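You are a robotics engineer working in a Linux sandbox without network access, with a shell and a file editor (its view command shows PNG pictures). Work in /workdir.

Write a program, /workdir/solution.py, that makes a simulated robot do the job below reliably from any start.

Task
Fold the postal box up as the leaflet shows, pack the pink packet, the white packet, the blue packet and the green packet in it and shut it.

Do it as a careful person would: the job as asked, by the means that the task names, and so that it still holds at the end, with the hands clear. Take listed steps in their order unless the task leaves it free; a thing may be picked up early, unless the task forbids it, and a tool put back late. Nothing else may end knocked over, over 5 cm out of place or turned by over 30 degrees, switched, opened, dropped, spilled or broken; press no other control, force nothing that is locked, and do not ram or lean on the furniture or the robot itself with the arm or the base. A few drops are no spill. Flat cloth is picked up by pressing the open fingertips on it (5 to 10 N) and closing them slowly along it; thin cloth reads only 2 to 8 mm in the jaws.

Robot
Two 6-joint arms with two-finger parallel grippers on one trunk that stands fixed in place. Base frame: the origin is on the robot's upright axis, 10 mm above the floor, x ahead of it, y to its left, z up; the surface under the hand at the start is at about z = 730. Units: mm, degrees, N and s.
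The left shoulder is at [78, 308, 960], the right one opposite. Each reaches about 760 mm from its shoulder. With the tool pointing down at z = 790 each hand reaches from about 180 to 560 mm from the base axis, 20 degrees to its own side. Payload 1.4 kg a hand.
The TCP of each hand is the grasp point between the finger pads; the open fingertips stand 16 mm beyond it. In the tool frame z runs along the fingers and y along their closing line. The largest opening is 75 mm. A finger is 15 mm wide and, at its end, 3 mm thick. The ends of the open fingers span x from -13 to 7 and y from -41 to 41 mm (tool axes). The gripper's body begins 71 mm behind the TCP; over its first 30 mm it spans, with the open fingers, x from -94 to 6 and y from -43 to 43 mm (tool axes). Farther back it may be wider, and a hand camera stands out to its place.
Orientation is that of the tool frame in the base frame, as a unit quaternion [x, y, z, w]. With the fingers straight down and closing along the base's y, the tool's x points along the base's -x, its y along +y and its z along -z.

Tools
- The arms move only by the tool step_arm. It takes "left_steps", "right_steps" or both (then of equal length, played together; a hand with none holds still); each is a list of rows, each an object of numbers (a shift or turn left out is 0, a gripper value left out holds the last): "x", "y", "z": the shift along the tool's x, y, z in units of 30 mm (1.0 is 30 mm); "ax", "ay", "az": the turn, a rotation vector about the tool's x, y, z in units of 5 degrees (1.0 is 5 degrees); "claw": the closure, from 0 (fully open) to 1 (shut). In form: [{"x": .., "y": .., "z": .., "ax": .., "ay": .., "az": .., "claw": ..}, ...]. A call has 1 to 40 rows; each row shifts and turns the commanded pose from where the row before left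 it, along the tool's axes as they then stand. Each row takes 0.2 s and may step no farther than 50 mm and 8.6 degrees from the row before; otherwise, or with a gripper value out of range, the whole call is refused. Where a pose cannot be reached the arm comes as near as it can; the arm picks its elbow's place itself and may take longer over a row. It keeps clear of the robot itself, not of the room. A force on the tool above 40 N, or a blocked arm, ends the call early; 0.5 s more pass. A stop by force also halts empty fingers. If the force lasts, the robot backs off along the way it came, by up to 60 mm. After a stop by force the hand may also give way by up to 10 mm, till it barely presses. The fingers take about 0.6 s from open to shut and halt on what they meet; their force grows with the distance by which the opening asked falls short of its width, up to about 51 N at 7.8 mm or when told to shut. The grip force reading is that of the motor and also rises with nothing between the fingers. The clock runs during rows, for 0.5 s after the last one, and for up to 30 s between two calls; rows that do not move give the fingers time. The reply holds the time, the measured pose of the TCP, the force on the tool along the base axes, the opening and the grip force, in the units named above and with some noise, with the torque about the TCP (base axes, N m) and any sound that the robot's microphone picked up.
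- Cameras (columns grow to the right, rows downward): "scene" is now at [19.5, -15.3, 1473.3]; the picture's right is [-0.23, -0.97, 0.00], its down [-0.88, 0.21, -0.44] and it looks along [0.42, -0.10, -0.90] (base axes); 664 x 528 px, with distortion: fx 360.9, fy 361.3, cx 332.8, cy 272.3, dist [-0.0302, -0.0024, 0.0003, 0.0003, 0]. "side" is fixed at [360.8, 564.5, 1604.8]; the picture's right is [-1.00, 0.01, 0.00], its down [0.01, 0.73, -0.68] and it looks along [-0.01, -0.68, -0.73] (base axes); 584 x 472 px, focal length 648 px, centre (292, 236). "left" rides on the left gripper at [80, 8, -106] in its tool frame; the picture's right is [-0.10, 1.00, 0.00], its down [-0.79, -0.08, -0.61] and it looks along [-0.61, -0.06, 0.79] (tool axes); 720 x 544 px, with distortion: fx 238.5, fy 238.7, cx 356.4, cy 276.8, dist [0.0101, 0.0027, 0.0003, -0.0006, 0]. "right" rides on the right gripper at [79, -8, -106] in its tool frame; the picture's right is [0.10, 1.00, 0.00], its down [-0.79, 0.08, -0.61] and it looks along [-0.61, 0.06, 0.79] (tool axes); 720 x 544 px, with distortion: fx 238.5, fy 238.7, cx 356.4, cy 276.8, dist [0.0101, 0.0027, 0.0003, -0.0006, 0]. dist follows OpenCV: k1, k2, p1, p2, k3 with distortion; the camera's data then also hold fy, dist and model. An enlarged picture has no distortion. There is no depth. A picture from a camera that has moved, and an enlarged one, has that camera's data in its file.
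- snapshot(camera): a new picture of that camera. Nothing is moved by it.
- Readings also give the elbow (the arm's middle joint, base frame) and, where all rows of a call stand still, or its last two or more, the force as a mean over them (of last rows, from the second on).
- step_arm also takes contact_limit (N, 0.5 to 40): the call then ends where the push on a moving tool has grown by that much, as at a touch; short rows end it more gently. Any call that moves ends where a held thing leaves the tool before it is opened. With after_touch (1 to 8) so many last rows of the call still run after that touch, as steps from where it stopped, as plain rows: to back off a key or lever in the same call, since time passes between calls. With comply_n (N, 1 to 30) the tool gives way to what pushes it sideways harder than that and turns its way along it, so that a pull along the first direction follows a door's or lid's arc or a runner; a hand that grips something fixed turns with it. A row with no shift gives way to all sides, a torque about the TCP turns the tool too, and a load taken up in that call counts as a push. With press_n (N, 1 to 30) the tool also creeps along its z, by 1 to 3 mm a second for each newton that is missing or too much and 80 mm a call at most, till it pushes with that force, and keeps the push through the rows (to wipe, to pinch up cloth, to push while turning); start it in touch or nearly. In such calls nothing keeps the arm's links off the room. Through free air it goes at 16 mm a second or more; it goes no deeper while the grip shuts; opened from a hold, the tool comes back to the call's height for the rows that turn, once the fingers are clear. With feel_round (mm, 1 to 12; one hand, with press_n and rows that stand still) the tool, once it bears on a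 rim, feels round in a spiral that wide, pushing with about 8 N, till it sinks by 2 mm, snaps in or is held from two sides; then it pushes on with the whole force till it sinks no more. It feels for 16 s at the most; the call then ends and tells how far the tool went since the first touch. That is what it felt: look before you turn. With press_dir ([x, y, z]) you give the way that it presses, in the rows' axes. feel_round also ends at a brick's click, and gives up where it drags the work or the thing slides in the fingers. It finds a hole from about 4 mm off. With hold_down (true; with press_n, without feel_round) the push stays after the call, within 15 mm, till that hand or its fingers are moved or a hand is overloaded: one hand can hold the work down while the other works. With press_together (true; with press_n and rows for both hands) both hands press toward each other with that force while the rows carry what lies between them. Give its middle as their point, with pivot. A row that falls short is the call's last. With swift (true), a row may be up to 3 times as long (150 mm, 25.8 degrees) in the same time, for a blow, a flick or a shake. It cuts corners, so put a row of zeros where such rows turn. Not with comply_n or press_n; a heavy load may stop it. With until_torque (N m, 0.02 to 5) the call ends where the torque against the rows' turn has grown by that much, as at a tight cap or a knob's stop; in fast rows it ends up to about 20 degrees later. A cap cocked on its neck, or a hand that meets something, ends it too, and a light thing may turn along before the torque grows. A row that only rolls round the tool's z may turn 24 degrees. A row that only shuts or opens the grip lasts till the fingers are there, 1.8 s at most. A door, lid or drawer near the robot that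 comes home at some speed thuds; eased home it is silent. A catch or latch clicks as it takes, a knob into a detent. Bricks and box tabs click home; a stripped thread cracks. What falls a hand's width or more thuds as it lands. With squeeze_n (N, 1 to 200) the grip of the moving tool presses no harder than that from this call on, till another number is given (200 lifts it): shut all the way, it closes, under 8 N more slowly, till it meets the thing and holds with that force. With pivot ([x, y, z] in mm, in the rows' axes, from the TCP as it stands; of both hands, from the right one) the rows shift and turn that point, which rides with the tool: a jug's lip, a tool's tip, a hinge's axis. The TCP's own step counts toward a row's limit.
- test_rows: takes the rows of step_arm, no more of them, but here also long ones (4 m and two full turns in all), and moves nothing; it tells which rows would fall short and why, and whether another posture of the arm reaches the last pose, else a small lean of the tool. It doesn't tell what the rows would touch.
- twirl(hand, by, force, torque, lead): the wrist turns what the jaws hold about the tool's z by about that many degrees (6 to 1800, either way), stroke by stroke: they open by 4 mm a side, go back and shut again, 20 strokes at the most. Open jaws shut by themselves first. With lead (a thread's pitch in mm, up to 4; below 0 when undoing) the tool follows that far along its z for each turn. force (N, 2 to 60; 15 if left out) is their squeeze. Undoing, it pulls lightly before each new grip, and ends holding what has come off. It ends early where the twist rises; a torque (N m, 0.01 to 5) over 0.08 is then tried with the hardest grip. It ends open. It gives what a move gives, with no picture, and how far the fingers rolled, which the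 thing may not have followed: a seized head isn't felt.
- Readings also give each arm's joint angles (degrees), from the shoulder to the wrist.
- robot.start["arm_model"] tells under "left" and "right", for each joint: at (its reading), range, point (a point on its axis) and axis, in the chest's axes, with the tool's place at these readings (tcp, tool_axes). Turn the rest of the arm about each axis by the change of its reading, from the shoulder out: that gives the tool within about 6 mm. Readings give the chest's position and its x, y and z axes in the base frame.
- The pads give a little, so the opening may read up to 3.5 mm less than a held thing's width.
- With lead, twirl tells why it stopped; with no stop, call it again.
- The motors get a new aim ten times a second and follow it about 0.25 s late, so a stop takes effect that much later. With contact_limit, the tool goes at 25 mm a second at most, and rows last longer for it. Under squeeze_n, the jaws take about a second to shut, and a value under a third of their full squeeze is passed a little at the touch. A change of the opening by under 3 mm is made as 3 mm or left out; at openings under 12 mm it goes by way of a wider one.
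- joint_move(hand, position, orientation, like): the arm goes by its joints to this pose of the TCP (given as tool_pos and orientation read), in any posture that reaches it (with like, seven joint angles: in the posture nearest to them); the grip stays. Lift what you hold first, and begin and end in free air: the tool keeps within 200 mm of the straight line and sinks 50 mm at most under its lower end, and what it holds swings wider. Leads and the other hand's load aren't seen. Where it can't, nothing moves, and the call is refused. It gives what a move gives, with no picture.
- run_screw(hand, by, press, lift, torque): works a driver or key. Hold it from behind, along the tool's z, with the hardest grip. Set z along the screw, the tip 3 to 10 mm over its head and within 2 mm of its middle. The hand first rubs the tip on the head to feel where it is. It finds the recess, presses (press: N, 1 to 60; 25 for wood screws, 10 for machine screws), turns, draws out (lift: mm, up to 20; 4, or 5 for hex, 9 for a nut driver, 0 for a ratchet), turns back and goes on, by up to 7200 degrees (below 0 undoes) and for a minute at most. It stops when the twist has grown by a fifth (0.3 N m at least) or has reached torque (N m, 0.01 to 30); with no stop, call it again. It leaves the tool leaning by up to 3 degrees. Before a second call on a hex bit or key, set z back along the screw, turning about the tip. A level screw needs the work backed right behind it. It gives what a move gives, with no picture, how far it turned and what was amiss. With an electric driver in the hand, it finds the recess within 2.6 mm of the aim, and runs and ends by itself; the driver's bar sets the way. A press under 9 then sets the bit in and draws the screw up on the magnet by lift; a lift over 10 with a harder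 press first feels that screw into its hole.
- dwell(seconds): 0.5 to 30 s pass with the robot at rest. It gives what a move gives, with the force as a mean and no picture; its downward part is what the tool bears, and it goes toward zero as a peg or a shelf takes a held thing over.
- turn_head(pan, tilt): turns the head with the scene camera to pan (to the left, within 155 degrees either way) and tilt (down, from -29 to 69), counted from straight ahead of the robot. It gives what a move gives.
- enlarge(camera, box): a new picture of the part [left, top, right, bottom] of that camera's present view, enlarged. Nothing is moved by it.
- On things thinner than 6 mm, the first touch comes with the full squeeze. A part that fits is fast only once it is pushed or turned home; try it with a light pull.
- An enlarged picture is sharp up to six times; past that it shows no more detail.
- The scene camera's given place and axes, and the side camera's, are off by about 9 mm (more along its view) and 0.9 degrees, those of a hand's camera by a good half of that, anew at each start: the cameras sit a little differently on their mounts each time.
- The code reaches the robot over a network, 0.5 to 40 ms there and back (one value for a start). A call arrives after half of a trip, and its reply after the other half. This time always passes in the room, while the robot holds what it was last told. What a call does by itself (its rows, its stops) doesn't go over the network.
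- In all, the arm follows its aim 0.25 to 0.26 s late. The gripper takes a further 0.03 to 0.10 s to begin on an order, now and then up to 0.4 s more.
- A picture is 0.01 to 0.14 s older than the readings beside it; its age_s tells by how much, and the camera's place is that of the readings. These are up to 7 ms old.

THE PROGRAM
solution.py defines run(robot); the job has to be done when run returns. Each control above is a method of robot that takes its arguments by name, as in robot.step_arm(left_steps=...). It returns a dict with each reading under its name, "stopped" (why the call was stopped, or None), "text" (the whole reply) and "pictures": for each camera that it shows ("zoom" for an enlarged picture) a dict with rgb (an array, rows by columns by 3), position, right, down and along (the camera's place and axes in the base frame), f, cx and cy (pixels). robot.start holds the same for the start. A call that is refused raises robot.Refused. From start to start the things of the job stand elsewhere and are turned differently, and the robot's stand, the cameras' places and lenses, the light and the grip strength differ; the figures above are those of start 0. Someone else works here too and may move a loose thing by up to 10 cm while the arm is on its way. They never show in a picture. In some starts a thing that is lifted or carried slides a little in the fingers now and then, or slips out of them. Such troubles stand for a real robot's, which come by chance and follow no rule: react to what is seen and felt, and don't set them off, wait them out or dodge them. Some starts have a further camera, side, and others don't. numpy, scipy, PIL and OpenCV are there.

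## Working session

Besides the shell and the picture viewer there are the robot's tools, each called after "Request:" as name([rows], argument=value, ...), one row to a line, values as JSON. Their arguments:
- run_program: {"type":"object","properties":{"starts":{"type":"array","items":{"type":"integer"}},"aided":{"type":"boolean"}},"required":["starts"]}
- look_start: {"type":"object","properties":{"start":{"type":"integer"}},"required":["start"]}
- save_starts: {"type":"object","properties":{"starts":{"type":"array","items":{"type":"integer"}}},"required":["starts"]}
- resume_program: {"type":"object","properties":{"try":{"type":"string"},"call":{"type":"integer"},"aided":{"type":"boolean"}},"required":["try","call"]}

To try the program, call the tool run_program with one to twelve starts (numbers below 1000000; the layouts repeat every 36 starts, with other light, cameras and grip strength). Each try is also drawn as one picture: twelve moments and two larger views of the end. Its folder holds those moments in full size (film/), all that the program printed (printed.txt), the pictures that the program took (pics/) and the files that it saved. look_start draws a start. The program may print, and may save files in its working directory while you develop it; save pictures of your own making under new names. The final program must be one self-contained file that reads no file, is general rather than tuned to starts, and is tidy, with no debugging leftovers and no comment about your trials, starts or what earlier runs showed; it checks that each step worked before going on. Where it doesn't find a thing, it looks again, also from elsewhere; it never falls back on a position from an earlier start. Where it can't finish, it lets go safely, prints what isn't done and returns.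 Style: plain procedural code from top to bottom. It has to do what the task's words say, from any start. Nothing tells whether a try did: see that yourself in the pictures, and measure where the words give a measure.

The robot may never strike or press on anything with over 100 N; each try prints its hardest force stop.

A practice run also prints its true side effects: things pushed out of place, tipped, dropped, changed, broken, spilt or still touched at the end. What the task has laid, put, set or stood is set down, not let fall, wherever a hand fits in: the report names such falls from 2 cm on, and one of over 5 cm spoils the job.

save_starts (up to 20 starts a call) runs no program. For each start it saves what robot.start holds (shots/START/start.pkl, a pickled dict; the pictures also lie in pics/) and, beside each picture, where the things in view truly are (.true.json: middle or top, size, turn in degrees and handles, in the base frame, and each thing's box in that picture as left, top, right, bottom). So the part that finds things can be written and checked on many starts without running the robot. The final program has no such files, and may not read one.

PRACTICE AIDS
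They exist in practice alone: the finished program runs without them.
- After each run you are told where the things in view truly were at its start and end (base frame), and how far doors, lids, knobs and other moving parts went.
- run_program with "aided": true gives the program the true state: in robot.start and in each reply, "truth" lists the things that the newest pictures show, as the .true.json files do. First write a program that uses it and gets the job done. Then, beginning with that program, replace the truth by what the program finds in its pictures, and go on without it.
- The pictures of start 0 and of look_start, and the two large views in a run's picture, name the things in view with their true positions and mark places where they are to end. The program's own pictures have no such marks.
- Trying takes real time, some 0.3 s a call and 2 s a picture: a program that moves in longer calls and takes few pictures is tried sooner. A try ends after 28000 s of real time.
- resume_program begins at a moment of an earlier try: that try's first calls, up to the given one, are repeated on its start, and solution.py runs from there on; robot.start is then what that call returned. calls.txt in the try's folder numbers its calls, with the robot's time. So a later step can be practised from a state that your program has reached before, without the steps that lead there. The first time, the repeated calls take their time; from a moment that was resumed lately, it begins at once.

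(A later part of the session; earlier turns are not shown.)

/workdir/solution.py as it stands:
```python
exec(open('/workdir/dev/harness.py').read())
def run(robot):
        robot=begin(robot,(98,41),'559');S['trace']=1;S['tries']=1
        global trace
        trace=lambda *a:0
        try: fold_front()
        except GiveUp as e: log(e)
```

```bash
cd /workdir; cat src/i_pack.py src/j_arrange.py; cat dev/t_folds.py; cat dev/whole.py
```

```text
# ---------------------------------------------------------------- the packets

def is_packed(name):
    return (np.abs((inv(S["box"]) @ S["packets"][name])[:2, 3]) < (85, 100)).all()


def from_packets(points, but):
    """How far points lie from the nearest packet other than the one named."""
    balls = np.insert(np.reshape(points, (-1, 3)) * (1, 1, 0), 3, 0, 1)
    blocks = work_blocks()
    gaps = [block_gaps(balls, *blocks[name]) for name in S["packets"] if name != but]
    return np.min([np.full(len(balls), 999), *gaps], 0).reshape(np.shape(points)[:-1])


def free_slots(name):
    """Places in the box for a packet, clear of the others and of where the wings and the flap will go."""
    for places in (grid((-46, 24), (-44, 44), [90]), grid((-55, -38, 15, 32), (-52, -35, 35, 52), [90]),
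                   grid((-40, -10, 20), (-60, -30, 0, 30, 60), (0, 90))):
        slots = flat_pose(*places.T)
        gaps = from_packets(carry(S["box"] @ slots, grid(np.linspace(-36, 36, 5), (-23, 0, 23), [0])), name).min(1)
        if gaps.max() > 5:
            break
    return slots[gaps >= min(gaps.max(), 5)]


def carry_moves(name, goals):
    """Take a packet by its long sides and set it down at one of the goals (box frame)."""
    start = inv(S["box"]) @ S["packets"][name]
    width = PACKETS[name][1]
    moves = []
    for heading, lean, roll, skew in product((0, 180), (-42, -28, -14, 0, 15, 28), (0, -14, 14), (0, -18, 18)):
        grip = shift(0, 0, 4 + abs(roll) * 0.55) @ turn(0, roll) @ pointing(heading, lean) @ shift(lean / 8, 0, 0)
        grip[2, 3] -= lean / 8 * np.sin(np.radians(lean))
        take = start @ turn(2, skew) @ grip
        for hand, goal, flip in product(SIDE, goals, (0, 180)):
            put = goal @ turn(2, flip) @ grip
            tips = shift(np.outer((55, 0, 85, 85, 0, 0, 70), (0, 0, 1))) @ np.array([take] * 3 + [put] * 4)
            moves.append(make_move(hand, tips, (75, 75, width, width, width, width + 14, width + 14), ("table", "floor", name),
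                                   abs(lean + 5) / 4 + abs(roll) + abs(skew) * 0.8, goal=goal, name=name))
    return moves


def lies_there(move):
    """Go to the move's first pose, and tell by the hand's camera whether the packet still lies where it did."""
    hand, name = move["hand"], move["name"]
    park(OTHER[hand])
    begin_move(move)
    before = S["packets"][name]
    missed = spot_packets(hand, [name], 0.3)
    off = flat_numbers(inv(before) @ S["packets"][name])
    log("there", name, off)
    return not missed and norm(off[:2]) < 16 and abs(np.sin(np.radians(off[2]))) < 0.35


def carry_packet(move):
    """Where the grip fails or the packet slips out, the hand comes away empty and the next look tells the rest."""
    hand, name = move["hand"], move["name"]

    def holding():
        return abs(S["width"][hand] - PACKETS[name][1]) < 12

    if not lies_there(move):
        return
    go_through(move, 1, 1, 8)
    set_jaws(hand, 0, squeeze_n=6)
    log("grip", name, hand, move["score"], S["width"][hand])
    if holding() and go_through(move, 2, 2, 10, jaws=0, carrying=True) and holding():
        del S["packets"][name]
        if find_way(hand, move["path"][3], 28) is None:
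            slide(hand, S["box"] @ move["tips"][1], 8)
        else:
            travel(hand, move["path"][3], 28)
            if holding():
                go_through(move, 4, 4, 6, jaws=0, carrying=True)
                S["packets"][name] = S["box"] @ move["goal"]
    log("put", name, S["width"][hand], here(hand), move["tips"][4][:3, 3])
    set_jaws(hand, max(move["widths"][5], S["width"][hand] + 8))
    slide(hand, shift(0, 0, max(78 - tip_pose(hand)[2, 3], 5)) @ tip_pose(hand))


def draw_moves(name):
    """Hook the shut fingertips over a packet's far edge and draw it toward an arm."""
    packet, half = work_blocks()[name]
    middle = np.r_[packet[:2, 3], max(2 * half[2] - 15, 7)]
    rim = outline_at(S["box"])[0] * (1, 1, 0)
    edges = carry(LIES, FINGER_EDGES)
    lowest = edges[np.arange(len(LIES)), edges[..., 2].argmin(1)]
    all_lies = (shift(-lowest * (0, 0, 1)) @ LIES)[norm(lowest, axis=1) < 10]
    moves = []
    for hand, swerve in product(SIDE, range(-75, 76, 15)):
        out = (middle - foot(hand)[:3, 3]) * (1, 1, 0)
        away = carry(turn(2, swerve), unit(out))
        lies = all_lies[joint_room(tip_joints(hand, shift(middle + 45 * away) @ all_lies)) > 2][:60]
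        beyond = np.arange(90, 10, -3)
        points = carry(lies, FINGER_EDGES)[:, None] + middle + np.outer(beyond, away)[:, None]
        meets = beyond[(block_gaps(np.insert(points, 3, 0, -1), packet, half).min(-1) < 0).argmax(1)]
        skew = np.degrees(np.arccos(np.abs(away @ packet[:3, :3]).max()))
        for far in (140, 100, 50):
            way = middle - np.outer(np.linspace(0, far, 7), away)
            gaps = np.min([read_map("clear", way), read_map("table", way), from_packets(way, name), cdist(way * (1, 1, 0), rim).min(1)], 0)
            if norm(out) > 350 and gaps.min() >= min(gaps[0] - 4, 42):
                gain = min(far * np.cos(np.radians(swerve)), max(norm(out) - 540, 0)) / 3 + min(gaps[-1], 75) / 2
                places = way[[0, 0, 0, 1, 2, 3, 4, 5, 6, 6]] + np.outer([50, 22, *[0] * 7, 50], (0, 0, 1)) + np.outer([0, 9, 9, *[0] * 6, 25], away)
                moves += [make_move(hand, inv(S["box"]) @ shift(places + meet * away) @ lie, 0, ("table", name),
                                    20 * (1 + lie[2, 2]) + 25 * abs(np.cross(away, lie[:3, 2])[2]) + skew / 3 + 50 - gain, name=name)
                          for lie, meet in zip(lies, meets) if meet < 80]
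    return moves


def draw_packet(move):
    log("draw", move["name"], move["score"], flat_numbers(S["packets"][move["name"]]), (S["box"] @ move["tips"][-2])[:3, 3])
    if lies_there(move):
        bear_through(move, 1, 8)
        go_through(move, 9, 9, 8)
# ---------------------------------------------------------------- making room

# Both arms reach round a box that stands about here, midway between them and across the way they face.
HANDY = np.array([430.0, 10.0, 78.0])


def outline_at(boxes):
    """Points along the edges of the box's panels, for each of those box poses."""
    return carry(np.reshape(boxes, (-1, 4, 4)), (pose_stack(EYE, S["folds"])[EDGE_PANEL] @ EDGES)[::5, :3, 3])


def standing_room(boxes):
    """Millimetres that the box has to spare at each pose: from other things, the robot and the table's edge."""
    points = outline_at(boxes)
    from_trunk = np.where(points[..., 2] > 25, points[..., 0] - 175, np.abs(points[..., :2]).max(-1) - 95)
    gaps = np.minimum(read_map("clear", points) - 18, from_trunk)
    return np.minimum(gaps.min(1), read_map("table", carry(boxes, [(0, 0, 0), (-70, 0, 0)])).min(1) - 65)


def way_to(goal):
    return np.array([S["box"]] + between(S["box"], goal, 25, 5))


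def swept_to(goal):
    """Balls for the room that the box takes on its way to goal."""
    way = way_to(goal)
    inner = carry(way, grid((-200, -130, -60, 0, 60), (-60, 0, 60), [0]))
    return np.insert(np.concatenate([outline_at(way), inner], 1), 3, np.c_[[14] * (len(way) - 1) + [24]], 2).reshape(-1, 4)


def packets_in_way(balls):
    blocks = work_blocks()
    return [name for name in S["packets"] if not is_packed(name) and block_gaps(balls, *blocks[name]).min() < 0]


def free_spots(name, balls):
    """Spots on the table for a packet that are clear of the balls, and what each costs either hand."""
    spots = MAP[(S["table"] > 50) & (S["clear"] > 58) & (MAP[..., 0] > 230)]
    spots = spots[from_packets(spots, name) > 62]
    handy = np.interp(cdist(spots, swept_to(flat_pose(*HANDY))[::3, :3]).min(1), (50, 170, 400), (25, 0, 15))
    costs = []
    for hand in SIDE:
        ways = (foot(hand)[:3, 3] - spots) * (1, 1, 0)
        arm = np.insert(spots + [share * ways + (0, 0, z) for share, z in ((0, 60), (0, 150), (0.2, 280), (0.5, 330))], 3, 0, -1)
        cramped = np.interp(block_gaps(arm, *S["obstacles"][0]).min(0), (40, 130), (60, 0))
        costs.append(handy + cramped + np.interp(norm(ways, axis=1), (200, 300, 560, 660, 680), (40, 0, 0, 25, 99)))
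    costs = np.array(costs)
    spots, costs = spots[costs.min(0) < 70], costs[:, costs.min(0) < 70]
    free = ball_gaps(np.insert(spots, 3, 45, 1), balls[balls[:, 2] - balls[:, 3] < 45]) > 0
    return spots[free], costs[:, free]


def aside_move(name, balls):
    """The best way to put a packet down clear of the balls."""
    spots, all_costs = free_spots(name, balls)
    for _ in range(3):
        moves = []
        for (hand, costs), _ in product(zip(SIDE, all_costs), range(4)):
            if (costs < 70).any():
                i = costs.argmin()
                x, y = spots[i, :2] - foot(hand)[:2, 3]
                place = inv(S["box"]) @ flat_pose(*spots[i, :2], np.degrees(np.arctan2(y, x)))
                moves += [{**move, "cost": move["cost"] + costs[i]} for move in of_hand(hand, carry_moves(name, [place]))]
                costs[norm(spots - spots[i], axis=1) < 60] = np.inf
        if move := choose(moves):
            return move
    return None


def shift_box(pose):
    """Note that the box, with what is packed in it, now stands at pose."""
    S["packets"] = {name: pose @ inv(S["box"]) @ own if is_packed(name) else own for name, own in S["packets"].items()}
    S["box"] = pose


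def rate_place(plan, goal, needed):
    """How well plan() would do with the box at goal, and the room that has to be cleared of packets for it."""
    here, packets, swept = S["box"], S["packets"], swept_to(goal)
    best = -99, swept
    for gone in (set(packets), set(packets_in_way(swept))):
        S["packets"] = {name: pose for name, pose in packets.items() if name not in gone or name == needed or is_packed(name)}
        shift_box(goal)
        move = plan()
        S["box"], S["packets"] = here, packets
        if not move:
            break
        balls = np.vstack([swept, move["balls"].reshape(-1, 4) + (0, 0, 0, 12)])
        blocking = gone & set(packets_in_way(balls)) - {needed}
        if needed not in packets_in_way(swept) and all(len(free_spots(name, balls)[0]) > 40 * len(blocking) - 35 for name in blocking):
            best = max(best, (min(move["score"], 50) - 7 * len(blocking), balls), key=lambda option: option[0])
        if blocking == set(packets_in_way(swept)):
            break
    return best


def standing_walls():
    return [name for name in ("left side", "right side", "front") if S["folds"][name] > 52]


def out_of_sight(boxes):
    """A cost for box poses at which the scene camera cannot see all four ears."""
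    corners = carry(boxes, grid((-140, 140), (-110, 110), [0]))
    return np.interp(HIDDEN_UP_TO - corners[..., 0].min(-1), (-10, 50), (0, 30))


def best_place(plan, needed):
    """The rating of the box pose at which plan() does best, that pose, and the room to clear for it.
    Poses are tried far apart at first, and then round the best so far."""
    places = HANDY + grid(np.arange(-120, 161, 20), np.arange(-220, 161, 20), np.arange(-48, 25, 6))
    places = np.vstack([flat_numbers(S["box"]), places[(standing_room(flat_pose(*places.T)) > 0) & bool(standing_walls())]])
    boxes, scaled = flat_pose(*places.T), places * (1, 0.6, 3)
    corners = read_map("table", carry(boxes, grid((-90, 90), (-105, 105), [0]))).min(1)
    costs = 0.15 * np.maximum(10 - corners, 0) + 0.04 * norm(scaled - HANDY * (1, 0.6, 3), axis=1) + out_of_sight(boxes)
    crowding = sum(cdist(carry(boxes, [(40, 0, 0)])[:, 0], [pose[:3, 3]])[:, 0] < 190 for pose in S["packets"].values())
    ratings, rooms, untried = {}, {}, np.full(len(places), 200.0)
    while len(ratings) < 70 and untried.max() > 0 and max(ratings.values(), default=0) < 42 - len(ratings) / 4:
        best = max(ratings, key=ratings.get, default=0)
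        near_best = len(ratings) % 20 > 11 and ratings[best] > -50
        pull = 3 * costs + 12 * crowding + near_best * norm(scaled - scaled[best], axis=1) * 0.9
        i = np.where(untried > 0, untried - pull, -np.inf).argmax() if ratings else 0
        room = standing_room(way_to(boxes[i]))
        untried[i] = 0
        if room.min() >= min(room[0], 0):
            untried = np.minimum(untried, norm(scaled - scaled[i], axis=1))
            rating, rooms[i] = rate_place(plan, boxes[i], needed)
            ratings[i] = rating - costs[i] - 4 * (i > 0)
    best = max(ratings, key=ratings.get)
    log("place", places[best], ratings[best], len(ratings), "overhang", -corners[best])
    return ratings[best] + costs[0], boxes[best], rooms[best]


def clear_room(balls, needed):
    for _ in range(10):
        look_at_packets()
        move = next(filter(None, (aside_move(name, balls) for name in packets_in_way(balls) if name != needed)), None)
        if not move:
            break
        log("aside", move["name"], flat_numbers(S["packets"][move["name"]]), move["hand"], flat_numbers(S["box"] @ move["goal"]), round(move["score"]))
        carry_packet(move)


def move_box(goal):
    """Tow the box to goal by one of its standing walls, if need be in stages."""
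    for _ in range(4):
        way = inv(S["box"]) @ way_to(goal)
        if norm(flat_numbers(way[-1]) * (1, 1, 3)) < 12:
            break
        move = next(filter(None, (choose(tow_moves(standing_walls(), way[1:int(share * len(way)) + 2])) for share in (1, 0.6, 0.3))), None)
        log("tow", flat_numbers(S["box"]), move and (move["hand"], flat_numbers(S["box"] @ move["boxes"][-1]), round(move["score"])), packets_in_way(swept_to(goal)))
        if move:
            tow(move)
            look(move["name"])


def arrange(plan, fair=25, needed=None):
    """The move that plan() chooses. Where it finds none that rates fair, the box is first given a better place,
    and packets other than the one needed are set aside."""
    move = plan()
    for _ in range(3):
        if move and move["score"] - out_of_sight(S["box"]) * (len(standing_walls()) > 1) > fair:
            break
        rating, goal, room = best_place(plan, needed)
        if rating < (move["score"] - 6 if move else -50):
            break
        clear_room(room, needed)
        move_box(goal)
        move, fair = plan(), min(fair, rating - 10)
    if not move:
        raise GiveUp("the arms find no room for the next step")
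    return move
exec(open('/workdir/dev/harness.py').read())
sys.path.insert(0,'/workdir/dev')
from looks import all_looks
L=sum([all_looks(p) for p in sys.argv[1].split(',')],[])
errs={};t0=time.time()
for i,d in enumerate(L):
    S.update(scene=d['scene'],box=d['box'],folds=dict(d['folds']));p=d['picture'];maps=colour_maps(p)
    moved=[m for m in d['moved'] if m!='top']
    S["box"], agreement = search_box(p, maps, flat_numbers(S["box"]) + grid((-20, 0, 20), (-20, 0, 20), (-6, 0, 6)))
    S['packets']={};fit_box(p,maps,moved)
    for k,v in zip('xyw',flat_numbers(inv(d['truebox'])@S['box'])): errs.setdefault(k,[]).append(v)
    tr=dict(d['true']);f=dict(S['folds'])
    for x in (tr,f): x['inner']=x.get('inner',0)+x.pop('top',0)
    for k in tr:
        if tr[k]>1 or f[k]>1 or k in moved: errs.setdefault(short(k)+'*'*(k in moved),[]).append(f[k]-tr[k])
    bad=[k for k in tr if abs(f[k]-tr[k])>4 and not ("front ear" in k and tr["front"]>85)]
    if bad: print(i,d['run'],d['n'],' '.join(f"{short(k)}{'*'*(k in moved)} {d['folds'][k]:.0f}>{f[k]:.0f}/{tr[k]:.0f}" for k in bad))
print({k:f'{np.mean(v):.1f}±{np.std(v):.1f}' for k,v in errs.items()},(time.time()-t0)/len(L))
exec(open('/workdir/dev/harness.py').read())
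def run(robot): job(robot)
```

```bash
cd /workdir; cat /tmp/old.txt | tail -30; echo ----; cat /tmp/new.txt | tail -30; diff <(cat dev/src_098/c_camera.py) src/c_camera.py; diff dev/src_098/f_start.py src/f_start.py | head -60; cat dev/looks.py
```

```text
25 103_start76 576 inner* 24>33/27
26 103_start76 585 inner 19>33/27
28 103_start76 645 LFE 90>99/82 RFE 90>96/82
29 103_start76 684 LS 89>74/84 LFE 90>75/82 RS 89>74/84 RFE 90>75/82
30 103_start76 693 inner 51>108/112 LFE 75>76/82 RFE 75>75/82
35 103_start76 808 flap* 56>41/37
49 103_start76 1071 LW* 74>28/39
{'x': '0.1±0.6', 'y': '0.2±0.5', 'w': '0.3±0.3', 'LS*': '0.7±1.3', 'LS': '0.8±1.9', 'RS*': '-0.6±0.9', 'RS': '-1.2±1.7', 'inner': '0.2±1.8', 'LFE*': '-1.4±0.2', 'LFE': '0.3±3.1', 'RFE*': '-1.2±0.0', 'RFE': '0.2±2.9', 'LBE*': '-2.2±0.0', 'LBE': '0.9±1.3', 'RBE*': '1.0±0.0', 'RBE': '0.0±1.4', 'inner*': '-0.0±2.8', 'front*': '-1.0±1.1', 'front': '-0.5±0.8', 'flap*': '1.5±3.2', 'flap': '1.8±0.9', 'RW*': '0.7±0.7', 'LW*': '-1.3±4.0', 'RW': '-0.1±0.6', 'back*': '-0.2±1.8', 'LW': '1.9±0.8', 'lid*': '1.2±1.5'} 1.7154129876030817
----
2 103_start76 136 LS* 35>41/34
3 103_start76 156 LS* 59>47/40
26 103_start76 585 inner 19>33/27
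28 103_start76 645 front* 90>78/50 LS 89>89/83 inner* 102>180/112 LFE 90>90/82 RS 89>89/83 RFE 90>90/82 LBE 81>68/82 RBE 80>65/80
29 103_start76 684 LFE 90>99/82 RFE 90>88/82
30 103_start76 693 inner 51>108/112 LFE 75>76/82 RFE 75>75/82
49 103_start76 1071 LW* 74>29/39
{'x': '0.3±1.6', 'y': '0.1±0.7', 'w': '0.3±0.3', 'LS*': '2.5±2.3', 'LS': '1.1±1.2', 'RS*': '-0.6±0.8', 'RS': '-0.8±1.6', 'inner': '0.2±1.8', 'LFE*': '-2.0±0.8', 'LFE': '0.7±3.1', 'RFE*': '-2.2±0.0', 'RFE': '0.2±2.3', 'LBE*': '3.1±0.0', 'LBE': '0.6±2.8', 'RBE*': '0.8±0.0', 'RBE': '-0.3±2.8', 'inner*': '9.4±23.9', 'front*': '5.1±11.4', 'front': '-0.5±0.8', 'flap*': '1.5±2.9', 'flap': '1.8±0.9', 'RW*': '0.7±0.7', 'LW*': '-1.1±3.6', 'RW': '-0.1±0.6', 'back*': '-0.0±1.9', 'LW': '1.9±0.8', 'lid*': '1.0±1.6'} 1.6763260187926117
102,103c102,103
< def edge_map(picture):
<     """How clearly an edge runs through each pixel, from 0 to 1."""
---
> def edge_map(picture, maps):
>     """Above zero where an edge runs through a pixel, below it on plain card or table."""
106c106,107
<     return steep / (steep + 6 * np.median(steep) + 3e-4)
---
>     ground = maps["card"] + maps["table"] + maps["white"]
>     return (steep / (steep + 6 * np.median(steep[ground > 0]) + 3e-4) - 0.3) * (cv2.dilate(ground, np.ones((9, 9))) > 0)
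7c7
<     S.update(robot=robot, pictures=start["pictures"], q={}, width={}, unsure=set(), packets={}, obstacles=[], folds=dict.fromkeys(CREASES, 0.0),
---
>     S.update(robot=robot, pictures=start["pictures"], q={}, width={}, unsure=set(), shunned=[], packets={}, obstacles=[], folds=dict.fromkeys(CREASES, 0.0),
17a18,21
> # The robot's shoulder plate hides the table from the scene camera up to about this x.
> HIDDEN_UP_TO = 200
> 
> 
26,28c30,32
< def box_picture(camera="scene"):
<     """An enlarged picture of the part of a camera's view that holds the box."""
<     whole = S["pictures"][camera]
---
> def box_picture():
>     """An enlarged picture of the part of the scene camera's view that holds the box."""
>     whole = S["pictures"]["scene"]
30,31c34,35
<     frames = pose_stack(inv(camera_pose(camera)) @ S["box"], S["folds"])[EDGE_PANEL] @ EDGES
<     pixels = np.clip(to_pixels(whole, frames[:, :3, 3]), 0, (width, height))
---
>     points = np.maximum(outline_at(S["box"])[0], (HIDDEN_UP_TO, -np.inf, 0))
>     pixels = np.clip(to_pixels(whole, carry(inv(S["scene"]), points)), 0, (width, height))
34c38
<     return S["robot"].enlarge(camera=camera, box=np.r_[middle - half, middle + half].astype(int).tolist())["pictures"]["zoom"]
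---
>     return S["robot"].enlarge(camera="scene", box=np.r_[middle - half, middle + half].astype(int).tolist())["pictures"]["zoom"]
145c149
<     card, edges = maps["card"] - maps["table"] - maps["white"], edge_map(picture) - 0.3
---
>     card, edges = maps["card"] - maps["table"] - maps["white"], edge_map(picture, maps)
170c174
<             seek({name: np.subtract((0, 115), best["top"] * (name == "inner")) for name in moved}, 30, 2 + 3 * min(len(moved), 2) ** 2)
---
>             seek({name: np.subtract((0, 115), best["top"]) if name == "inner" else (0, 96 if "ear" in name else 112) for name in moved}, 30, 2 + 3 * min(len(moved), 2) ** 2)
187c191,192
<         agreement = search_box(picture, maps, flat_numbers(S["box"])[None])[1]
---
>         in_sight = np.mean(outline_at(S["box"])[0, :, 0] > HIDDEN_UP_TO)
>         agreement = search_box(picture, maps, flat_numbers(S["box"])[None])[1] / max(in_sight, 0.45)
189c194
<         if agreement > 0.55:
---
>         if agreement > 0.7:
import glob,pickle
def all_looks(pat='*'):
    out=[]
    for p in sorted(glob.glob(f'/workdir/runs/{pat}/looks.pkl')):
        with open(p,'rb') as f:
            while True:
                try: d=pickle.load(f)
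                except Exception: break
                d['run']=p.split('/')[-2];out.append(d)
    return out
```

```bash
cd /workdir; cat dev/harness.py; ls runs | tail -30
```

```text
# dev harness: loads src/*.py into one namespace, logs calls, checkpoints state
import glob,pickle,os,sys,time,copy
import numpy as np
np.set_printoptions(precision=1,suppress=True,linewidth=200)
for _f in sorted(glob.glob('/workdir/src/[a-z]_*.py')): exec(compile(open(_f).read(),_f,'exec'))
_out=[None]
def log(*a):
    a=[round(float(x),1) if isinstance(x,(float,np.floating)) else x for x in a]
    if _out[0]: print(f"[{S['robot'].n}]",*a,file=_out[0],flush=True)
    else: print(*a)
class Log:
    def __init__(s,robot,n=0):
        s.r=robot;s.start=robot.start;s.Refused=robot.Refused;s.n=n;s.truth=robot.start.get('truth');s.folds={};s.box=None
        s.f=open('log.pkl','wb');pickle.dump((n,'start',{},robot.start),s.f)
    def __getattr__(s,n):
        def f(**k):
            s.n+=1
            r=getattr(s.r,n)(**k);pickle.dump((s.n,n,k,r),s.f);s.f.flush();s.truth=r.get('truth')
            s.folds.update(truefolds(s.truth or []));s.box=truebox(s.truth or []) or s.box
            for l in r['text'].split('\n'):
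                if 'sound' in l or 'click' in l or 'heard' in l or 'short' in l: log('TEXT',l)
            return r
        return f
def readlog(p):
    out=[]
    with open(rundir(p)+'/log.pkl','rb') as f:
        while True:
            try: out.append(pickle.load(f))
            except EOFError: return out
def rundir(p):
    r,s=p if isinstance(p,tuple) else (p,'*')
    return glob.glob(f'/workdir/runs/{int(r):03d}_start{s}')[0]
def checkpoint(name):
    pickle.dump((S['robot'].n,{k:v for k,v in S.items() if k!='robot'}),open(f'ck_{name}.pkl','wb'));log('CHECKPOINT',name)
def load(run,name):
    n,st=pickle.load(open(f'{rundir(run)}/ck_{name}.pkl','rb'));S.update(st);S['trace']=0;S.setdefault('unsure',set());S['shunned']=[];S.setdefault('pictures',pickle.load(open('/workdir/shots/25/start.pkl','rb'))['pictures']);return n
def begin(robot,run=None,name=None):
    _out[0]=open('o.txt','w')
    n=load(run,name) if run else 0
    S['robot']=Log(robot,n)
    return S['robot']
NAMES={'front wall':'front','wall top':'top','inner wall':'inner','back wall':'back','lid flap':'flap','left lid wing':'left wing','right lid wing':'right wing'}
def truefolds(things):
    return {NAMES.get(t['name'][11:],t['name'][11:]):t['now'] for t in things if 'now' in t and t['name'].startswith('postal box')}
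def truebox(things):
    t=[t for t in things if t['name']=='postal box']
    return (t[0]['centre'],t[0]['yaw']-90,t[0]['tilt']) if t else None
def zoom(at,half=110):
    pic=S['scene_picture'];x,y=to_pixels(pic,carry(inv(S['scene']),at)).astype(int).tolist()
    return S['robot'].enlarge(camera='scene',box=[x-half,y-int(half*.79),x+half,y+int(half*.79)])
def tell(msg='',cam=None):
    r=S['robot'].snapshot(camera=cam) if cam else zoom(carry(S['box'],[-30,0,40]),130)
    log(msg,truebox(r['truth']),sf(truefolds(r['truth'])))
    return r
DOWN=turn(1,180)
def ori(heading,lean,side=0,roll=0):
    # box frame; fingers lean toward heading by lean; roll 0: camera side faces heading
    return turn(2,heading)@turn(1,-lean)@turn(0,side)@turn(0,180)@turn(2,roll)
def at(p,R): return S['box']@shift(np.array(p,float))@R
def here(h): return (inv(S['box'])@tip_pose(h))[:3,3]
def jm(h,q):
    if np.shape(q)==(4,4): q=tip_joints(h,q)
    assert joint_room(q)>-8,q
    a=S['want'][h];n=int(np.abs(q-a).max()/6)+1
    follow(h,np.linspace(a,q,n+1)[1:])
def st(h,m=''): log(m,h,'tip',here(h),'want',(inv(S['box'])@tip_pose(h,S['want'][h]))[:3,3],'dq',S['q'][h]-S['want'][h],'F',S['box'][:3,:3].T@S['reply'][h+'_ft_force'],S['width'][h],S['reply'][h+'_finger_force'])
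PARK=np.array([-45,10,80,80,90,0.])
def bf(*f): return S['box'][:3,:3]@f
def sync(r):
    c,yaw,_=truebox(r['truth']);S['box']=flat_pose(c[0],c[1],yaw)
def truth_state(things):
    S.setdefault('folds',{n:0. for n in CREASES});S.setdefault('packets',{});S.setdefault('obstacles',[])
    S['folds'].update(truefolds(things))
    if truebox(things): c,yaw,_=truebox(things);S['box']=flat_pose(c[0],c[1],yaw)
    for t in things:
        if t['name']=='packet':
            n=min(PACKETS,key=lambda n:norm(np.sort(PACKETS[n])-np.sort(t['size'])));S['packets'][n]=flat_pose(*t['centre'][:2],t['yaw'])
def true_leaflet(t):
    F=flat_pose(*t['centre'][:2],t['yaw'])
    if F[:2,1]@F[:2,3]<0: F=F@turn(2,180)
    return [(F@shift(0,-96,0)@turn(0,60)@shift(0,152,-60),(210,152,60))]
def see(msg=''):
    r=tell(msg);truth_state(r['truth'])
def sidez(half=120,at=(0,0,40)):
    x,y=to_pixels(S['side_picture'],carry(inv(S['side'])@S['box'],at)).astype(int).tolist()
    return S['robot'].enlarge(camera='side',box=[max(x-half,0),max(0,y-int(half*.8)),min(x+half,583),min(471,y+int(half*.8))])
def felt(h):
    q=S['q'][h];J=np.array([force_lead(h,q[None],f)[0] for f in np.eye(3)]).T
    w=1/np.array([.3,.8,.7,.5,.5,.5])
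    return S['box'][:3,:3].T@np.linalg.lstsq(J*w[:,None],(aimed_joints(h)-q)*w,rcond=None)[0]
def trace(move,i):
    if S.get('trace'):
        h=move['hand'];t=S['robot'].truth or [];f=truefolds(t);b=truebox(t)
        R=lambda v:' '.join(f'{x:.0f}' for x in v)
        log(i,' '.join(f"{short(k)} {v[i]:.0f}/{f.get(k,np.nan):.0f}" for k,v in move['folds'].items()),' '.join(f'{short(k)} {f.get(k,np.nan):.0f}' for k in S.get('watch',())),'| err',R(here(h)-move['tips'][i][:3,3]),'| F',R(felt(h)),'w',R([S['width'][h],S['reply'][h+'_finger_force']]),'| box',R(flat_numbers(inv(S['box'])@S['T']@flat_pose(*b[0][:2],b[1]))) if b else '',b and b[2])
def short(k): return ''.join(w[0] for w in k.split()).upper() if ' ' in k else k
def sf(f): return ' '.join(f'{short(k)} {f[k]:.0f}' for k in CREASES if abs(f.get(k,0))>.6)
def seeall(msg=''):
    for p,h in (((100,0,30),70),((-100,0,30),70),((-115,0,10),25),((-250,0,30),70)):
        try: truth_state(sidez(h,p)['truth'])
        except Exception as e: pass
    log(msg,flat_numbers(S['box']),sf(S['folds']))
def spantrace(move,roll,width):
    if S.get('trace'):
        h=move['hand'];t=S['robot'].truth or [];f=truefolds(t);b=truebox(t)
        R=lambda v:' '.join(f'{x:.0f}' for x in v)
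        T=inv(S['box']@move['bearing'])@tip_pose(h)@inv(move['lie'])@shift(0,-S['width'][h]/2,0)
        log(' '.join(f"{short(k)} {f.get(k,np.nan):.0f}" for k in list(move['folds'])+list(S.get('watch',()))),'| roll',R([roll,unmotion(T)[3]]),'at',R(T[:3,3]),'| F',R(move['bearing'][:3,:3].T@felt(h)),'w',R([width,S['width'][h],S['reply'][h+'_finger_force']]),'| box',R(flat_numbers(inv(S['box'])@S['T']@flat_pose(*b[0][:2],b[1]))) if b else '')
def why(moves,holds=None):
    from collections import Counter
    for h in SIDE:
        ms=within_reach(h,moves,240);ok=with_room(ms);c=Counter()
        for m in ms[:60]:
            balls=robot_balls(h,m['path'],m['widths']);near=balls[...,4:,:];out=[]
            g={k:block_gaps(near,*b) for k,b in work_blocks(S['box']@m.get('boxes',EYE),m.get('folds')).items()};g['table']=near[...,2]-near[...,3]
            for k,x in g.items():
                out.append((1.5*x[:,:BODY-4].min()-3,k+' body'))
                if k not in m['touch']: out.append((3*x[:,BODY-4:].min()-3,k+' finger'))
            for k,b in zip(('plate','mast','leaflet'),trunk_blocks()+S['obstacles']): out.append((block_gaps(near,*b).min()-8,k))
            if min(out)[0]<12: c[min(out)[1]]+=1
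        log('why',h,'reach',len(ms),'top',ms and round(ms[0]['score']),'room',len(ok),'best',ok and round(max(m['score']+m['spare'] for m in ok)),dict(c),'holds',holds and len(with_room(within_reach(OTHER[h],holds,300))))
def dry(s,name='end'): S.update(pickle.load(open(f'/tmp/dry/{s}/ck_{name}.pkl','rb'))[1])
def seeback():
    # back fold from the lid's true middle
    for p in ((-230,0,50),(-130,0,130)):
        t=sidez(40,p)['truth'];truth_state(t)
        for x in t:
            if x['name']=='postal box lid':
                c=carry(inv(S['box']),np.array(x['centre'])-(0,0,S['table_z']));a=np.arange(-5,110,.5)
                P=(crease_frame('lid',{'back':a})@(0,86.5,0,1))[:,:3];S['folds']['back']=a[norm(P-c,axis=1).argmin()];log('back',S['folds']['back'],'lid',S['folds']['lid']);return
def history(run,*names):
    last=None
    for n,c,k,r in readlog(run):
        f=truefolds(r.get('truth') or []);v=tuple(round(f[x]) if x in f else None for x in names)
        if v!=last and any(x is not None for x in v): print(n,c[:4],''.join(x[0] for x in k if x.endswith('_steps')),*['-' if x is None else x for x in v],end=' | ');last=v
    print()
def rejoin(robot,run,name,call):
    # resume at a moment without a checkpoint
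    robot=begin(robot,run,name);robot.n=call
    if robot.start['truth']:
        take_readings(robot.start);S['want']=dict(S['q']);S['aim']={h:read_tcp(robot.start,h) for h in SIDE};S['unsure']=set(SIDE)
    seeall();park(*SIDE);return robot
def towto(*p):
    tow(choose(tow_moves(['front','left side','right side'],between(EYE,inv(S['box'])@flat_pose(*p),40,10))));park(*SIDE);see()

def gather(names):
    box=S['robot'].box
    return dict(S['robot'].folds),box and S.get('T',EYE)@flat_pose(*box[0][:2],box[1])
def true_look(picture,moved,more):
    if S['robot'].start.get('truth') is None: S['tl']=({},None,moved);return
    got,box=gather(moved);S['tl']=(got,box,moved)
    with open('looks.pkl','ab') as f: pickle.dump(dict(n=S['robot'].n,picture=picture,more=more,moved=moved,scene=S['scene'],box=S['box'],folds=dict(S['folds']),packets=dict(S['packets']),true=got,truebox=box),f)
    if S.get('cheat',0): S['folds'].update({k:v for k,v in got.items() if k in moved or abs(v-S['folds'][k])>3})
def after_look(agreement,share):
    got,box,moved=S.pop('tl')
    pickle.dump((S['robot'].n,{k:v for k,v in S.items() if k!='robot'}),open(f'ck_{S["robot"].n}.pkl','wb'))
    log('look',flat_numbers(S['box']).round(),'err',box is not None and flat_numbers(inv(box)@S['box']),f'{agreement:.2f} {share:.2f}',' '.join(f"{short(k)} {S['folds'][k]:.0f}/{got.get(k,np.nan):.0f}" for k in CREASES if k in moved or abs(got.get(k,np.nan)-S['folds'][k])>4))

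def job(robot,run=None,name=None,first=0,last=99):
    # steps: 0 sides, 1-4 ears, 5 front, 6 parts, 7 back, 8-11 pack, 12 lid
    robot=begin(robot,run,name);t=time.time()
    try:
        if not run: survey(robot);checkpoint('cal')
        for i,(w,f) in enumerate(list_steps()):
            if first<=i<=last: S['shunned']=[];f();checkpoint(f's{i}');log('DONE',i,w,round(time.time()-t))
    except (GiveUp,robot.Refused) as e: log('GIVEUP',e);checkpoint('end')
def rep(m,h):
    if S.get('trace'): log(m,S['width'][h],'z',here(h)[2],'tilt',round(np.degrees(np.arcsin(-(inv(S['box'])@tip_pose(h))[0,2]))),'F',felt(h).round(),*[S['robot'].folds.get(k) for k in ('front','top','inner')],S['clicks'],S['robot'].box[2])
082_start25
083_start25
084_start25
085_start25
086_start25
087_start25
088_start25
089_start25
090_start37
090_start62
091_start62
092_start62
093_start62
094_start62
095_start40
095_start46
096_start46
097_start46
098_start41
098_start48
099_start41
100_start48
101_start41
102_start41
103_start57
103_start60
103_start72
103_start76
104_start41
105_start41
```

```bash
cd /workdir/dev; cat ov.py; cat ov2.py; cat dryall; cat s
```

```text
exec(open('/workdir/dev/harness.py').read())
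sys.path.insert(0,'/workdir/dev')
from looks import all_looks
def overlay(d,folds,box,at,h=80,z=4):
    p=d['picture'];view=inv(d['scene'])@box
    x,y=to_pixels(p,carry(view,at)).astype(int)
    im=np.pad(p['rgb'],((400,400),(400,400),(0,0)))[y+400-h:y+400+h,x+400-h:x+400+h]
    im=np.clip(cv2.resize(im,None,fx=z,fy=z,interpolation=cv2.INTER_CUBIC)*(140/np.median(im)),0,255).astype(np.uint8)
    poses=pose_stack(view,folds);fr=poses[EDGE_PANEL]@EDGES
    for dz,col in ((1.5,(255,0,0)),(-1.5,(0,0,255))):
        P=(fr@(0,0,dz,1))[:,:3];ok=(panel_hits(poses,P)>0.996).all(0)
        for u,v in ((to_pixels(p,P[ok])-(x-h,y-h)+.5)*z-.5): cv2.circle(im,(int(round(u)),int(round(v))),1,col,-1)
    return im
if __name__=='__main__':
    L=all_looks(sys.argv[1]);ims=[]
    for a in sys.argv[2:]:
        i,*at=map(int,a.split(','));d=L[i]
        S.update(scene=d['scene'],box=d['box'],folds={**d['folds'],**d['true']});p=d['picture'];maps=colour_maps(p)
        S["box"], agreement = search_box(p, maps, flat_numbers(S["box"]) + grid((-20, 0, 20), (-20, 0, 20), (-6, 0, 6)))
        fit_box(p,maps,(14,8,5,4));ims.append(overlay(d,S['folds'],S['box'],at))
    cv2.imwrite('/tmp/a.png',np.vstack([np.hstack(ims[i:i+3]) for i in range(0,len(ims),3)])[...,::-1])
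from ov import *
ims=[]
for a in sys.argv[1:]:
    r,n,*at=a.split(',');d=[d for d in all_looks(r+'*') if d['n']==int(n)][0];at=list(map(int,at)) or (60,0,30)
    S.update(scene=d['scene'],box=d['box'],folds=dict(d['folds']),packets={});p=d['picture'];maps=colour_maps(p)
    card=maps["card"] - maps["table"] - maps["white"];edges=edge_map(p,maps)
    lk=lambda b,f:likeness(p,card,edges,pose_stack(inv(S['scene'])@b,f))
    S["box"], agreement = search_box(p, maps, flat_numbers(S["box"]) + grid((-20, 0, 20), (-20, 0, 20), (-6, 0, 6)));b0=S['box']
    fit_box(p,maps,[m for m in d['moved'] if m!='top']);tf={**d['folds'],**d['true']}
    r=differential_evolution(lambda x:-lk(d['truebox']@flat_pose(*x),tf),[(-6,6),(-6,6),(-1.5,1.5)],maxiter=15,popsize=8,polish=False,tol=0)
    print(a,'search',flat_numbers(inv(d['truebox'])@b0),'found',flat_numbers(inv(d['truebox'])@S['box']),round(lk(S['box'],S['folds'])),'true',r.x,round(-r.fun))
    ims.append(overlay(d,S['folds'],S['box'],at,150,2))
cv2.imwrite('/tmp/a.png',np.vstack([np.hstack(ims[i:i+3]) for i in range(0,len(ims),3)])[...,::-1])
#!/bin/bash
cd /workdir; export OMP_NUM_THREADS=1 OPENBLAS_NUM_THREADS=1
echo "$@" | xargs -n1 -P2 timeout 500 python3 dev/dry.py L 2>&1 | sort -n | tail -40
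#!/usr/bin/env python3
# compact view of a run's o.txt: dev/s run start [from_call]
import sys,glob,re
for d in sorted(glob.glob(f'/workdir/runs/{int(sys.argv[1]):03d}_start{sys.argv[2] if len(sys.argv)>2 else "*"}')):
    out=[];a=int(sys.argv[3]) if len(sys.argv)>3 else 0;b=int(sys.argv[4]) if len(sys.argv)>4 else 1e9
    for l in open(d+'/o.txt'):
        m=re.match(r'\[(\d+)\] (\S+) ?(.*)',l)
        if not m or not a<=int(m[1])<=b: continue
        n,k,r=m.groups();r=re.sub(r'(\d)\.\d*',r'\1',r.replace('array','')) if k not in('look','pinch','down') else r;r=re.sub(r'[ ,]+',' ',re.sub(r"[()']",'',r)).replace('[ ','[').replace(' ]',']')
        if k in('land','CHECKPOINT','pinch') or 'left the tool' in r or (k=='TEXT' and 'reach' in r): continue
        if k=='look':
            e=re.search(r'err (\[.*?\]|False) (\S+) (\S+) ?(.*)',r);v=[abs(float(x)) for x in e[1].strip('[]').split()] if e[1]!='False' else [0]
            f=re.sub(r'(-?\d+)/(-?\d+)',lambda m:m[1] if abs(int(m[1])-int(m[2]))<4 else m[0],e[4])
            f=re.sub(r' ?(top|inner|[LR]FE) -?\d+/-?\d+','',f) if not f.startswith(('front','LFE','RFE')) and len(f.split())>2 else f
            out.append(f+(f' ERR{e[1]}@{n}' if max(v)>2.5 else '')+(f' low{e[2]},{e[3]}' if float(e[2])<.5 or float(e[3])<.25 else '')+';')
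        elif k in('lift','nip','push','lead','roll','shut'): out.append(k+r[0].upper()+r.split()[1])
        elif k=='DONE': out.append(f'<{r.split()[0]}@{n} {r.split()[-1]}s>\n' if r.split()[0] in('0','4','5','6','7','11','12') else '')
        elif k=='tow': out.append('tow'+(' NONE' if 'None' in r else '')+(' '+r[r.rindex('['):] if not r.endswith('[]') else ''))
        elif k=='place': out.append('place'+' '.join(r.split()[:4]))
        else: out.append(f'{k}@{n} '*(k in('STOPPED','GIVEUP'))+(k+' ')*(k not in('STOPPED','GIVEUP','TEXT'))+r[:90])
    print(d[14:],' '.join(out))
```

```bash
cd /workdir/dev; python3 ov2.py 103_start76,156,0,-100,20 103_start76,645,60,0,30
```

```text
103_start76,156,0,-100,20 search [-3.1 -5.3  1. ] found [0.4 0.2 0.1] 8957 true [0.2 0.2 0.1] 8965
103_start76,645,60,0,30 search [ 32.1 -10.1   0.1] found [11.3 -2.7  0.1] 15161 true [0.6 0.1 0.6] 16686
```

View /tmp/a.png

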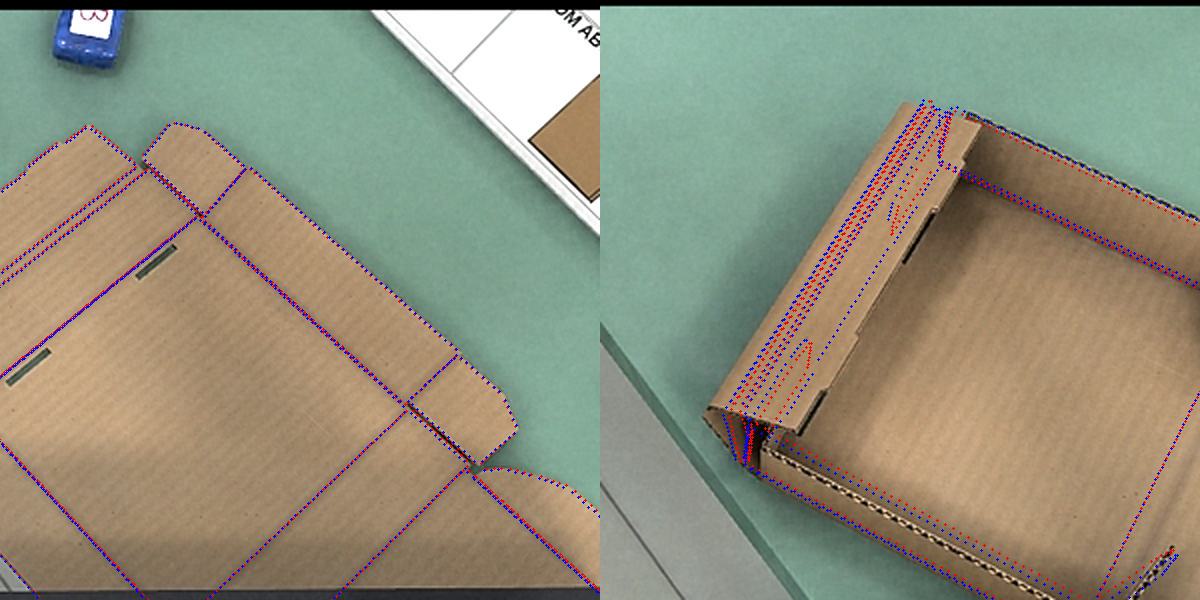

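```bash
cd /workdir; dev/s 103 60 900; cat dev/ed.py; cat dev/dry.py
```

```text
103_start60 front 49/90 top 58/70 inner 50/107 RFE 104/81 RW 70 LFE 102/90; nipR59 front 49/90 top 58/70 inner 50/107 RFE 104/81 RW 92 LFE 102/90; place[450 -30 54] 39 tow  RS 80; liftR58  LW 23/18; liftR58  LW 36/31; nipR59  LW 67; nipR59  LW 88; <6@1023 1656s>
 place[470 10 66] 17 tow  RS 81; leadR25  back 11 lid 4/-1; place[490 -10 54] -16 tow  lid 4/-1 RS 81; pushR-10  back 29 lid 1; <7@1093 1830s>
 there pink [-5 0 0] grip pink right 16 43 put pink 43 [-43 34 16] [-44 35 15]  there white [-0 1 0] grip white right 49 41 put white 41 [-46 -53 10] [-46 -52 6]  there blue [-5 4 1] grip blue right 21 49 put blue 49 [23 -54 12] [23 -51 13]  there green [-3 -1 179] grip green right 15 42 put green 42 [24 34 10] [24 35 6] <11@1145 1906s>
 shutR28 front 33/49 inner 45/61 back 81/50 lid 12/42 flap 34/58 RFE 96/79 RW 101/93 LFE 88/95 LBE 87/81 ERR[-22. -1.5 -0.2]@1209; shutR40 front 37/49 top 60/52 inner 56/60 back 60/55 lid 39/45 flap 35/58 RFE 93/81 RBE 67/83 LFE 93/82 LBE 74/82 LW 91/69 ERR[-5.4 -1.3 -0.1]@1250; shutR41 STOPPED@1290 stopped in row 6 left hand: the force on the tool passed its limit at 58 N the readings ar front 37/49 top 60/42 inner 53/59 back 53 lid 45 flap 68 RFE 86/80 RBE 58/82 RW 101/93 LS 71/80 LFE 90/79 LBE 59/80 LW 91/31 ERR[-0.6 -2.6 -0.8]@1310; shutR37 front 45/50 top 60/51 inner 53/60 back 52 lid 43 flap 80/64 RFE 99/82 RBE 58/83 RW 101/93 LS 56/83 LFE 105/79 LBE 51/81 LW 91/31 ERR[-2.2 -3. -0.6]@1368; GIVEUP@1368 the lid does not stay shut
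# tiny edit helper: from ed import *; rep('h', old, new)
import glob
def path(k): return glob.glob(f'/workdir/src/{k}_*.py')[0] if len(k)==1 else k
def rep(k,a,b):
    p=path(k);s=open(p).read();assert s.count(a)==1,(s.count(a),a);open(p,'w').write(s.replace(a,b))
def put(k,name,text):
    "replace top-level def name (or append)"
    import re
    p=path(k);s=open(p).read();m=re.search(r'^def '+name+r'\(.*?(?=^\S|\Z)',s,re.S|re.M) if name else None
    text=text.strip('\n')
    if m: s=s[:m.start()]+(text+'\n\n\n' if text else '')+s[m.end():]
    else: assert not name,name;s=s.rstrip('\n')+'\n\n\n'+text
    open(p,'w').write(s.rstrip('\n')+'\n')
# dry run against a kinematic stand-in: dry.py [nchars] runs solution.py; dry.py L 3 4 5 runs the job on layouts
import os,sys,time
src=open('/workdir/solution.py').read()
exec(src);exec(open('/workdir/dev/fakesurvey.py').read())
class Fake:
    Refused=RuntimeError
    start={'truth':[]}
    def __init__(s): s.p=None;s.sq=200
    def rep(s):
        if s.p is None: s.p={h:foot(h)@arm_frames(h,S['q'][h])[-1] for h in SIDE};s.w=dict(S['width'])
        r={'stopped':None,'text':'','truth':[],'pictures':{}}
        for h in SIDE:
            q=arm_joints(h,inv(foot(h))@s.p[h]);assert np.isfinite(q).all(),'unreachable'
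            r.update({h+'_tool_pos':s.p[h][:3,3],h+'_orientation':Rotation.from_matrix(s.p[h][:3,:3]).as_quat(),h+'_joint angles':np.insert(q,2,0),h+'_width':s.w[h],h+'_finger_force':0,h+'_ft_force':np.zeros(3)})
        return r
    def step_arm(s,**k):
        s.rep()
        for h in SIDE:
            rows=k.get(h+'_steps') or []
            assert len(rows)<=40
            for r in rows:
                if 'squeeze_n' in k: s.sq=k['squeeze_n']
                if 'claw' in r: s.w[h]=max(75*(1-r['claw']),42 if s.sq==6 else 2.3)
            if rows: s.p[h]=foot(h)@arm_frames(h,S['want'][h])[-1]
        return s.rep()
    def __getattr__(s,n): return lambda **k:s.rep()
def look(*a): park(*SIDE)
def look_at_packets(): park(*SIDE)
def calibrate(h): return True
def lies_there(m): park(OTHER[m['hand']]);begin_move(m);return True
def seat_tabs(*a): S['clicks']=2
_bt=bear_through
def bear_through(*a,**k): return _bt(*a,**k) or bool(k.get('sinking'))
_dp=draw_packet
def draw_packet(m): _dp(m);S['packets'][m['name']]=shift((S['box']@(m['tips'][-2]-m['tips'][2]))[:3,3])@S['packets'][m['name']]
def survey(robot): fake_survey(LAYOUT)
LAYOUT=int(os.environ.get('FROM',26))
if sys.argv[1:2]==['L']:
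    for LAYOUT in map(int,sys.argv[2:]):
        os.makedirs(f'/tmp/dry/{LAYOUT}',exist_ok=True);os.chdir(f'/tmp/dry/{LAYOUT}');t=time.time();S.clear()
        job(Fake());o=open('o.txt').read().split('\n')
        sc=[(float(l.split()[3]),l.split()[1]) for l in o if l.split()[1:2] and l.split()[1] in('lift','nip','push','lead','roll','shut')]
        print(LAYOUT,round(time.time()-t),'s',*[f"{k} {sum(' '+k+' ' in l for l in o)}" for k in('place','tow','aside','draw')],'low',*[f'{k}{v:.0f}' for v,k in sorted(sc)[:3]],'|',o[-3][:60] if 'GIVEUP' in o[-3] else 'ok',[l.split()[2] for l in o if 'DONE' in l][-1:],flush=True)
else:
    os.makedirs('/tmp/dry',exist_ok=True);os.chdir('/tmp/dry');t=time.time()
    try: run(Fake())
    finally: print(open('o.txt').read()[-int(sys.argv[1]) if len(sys.argv)>1 else -1500:],'dry time',round(time.time()-t,1))
```

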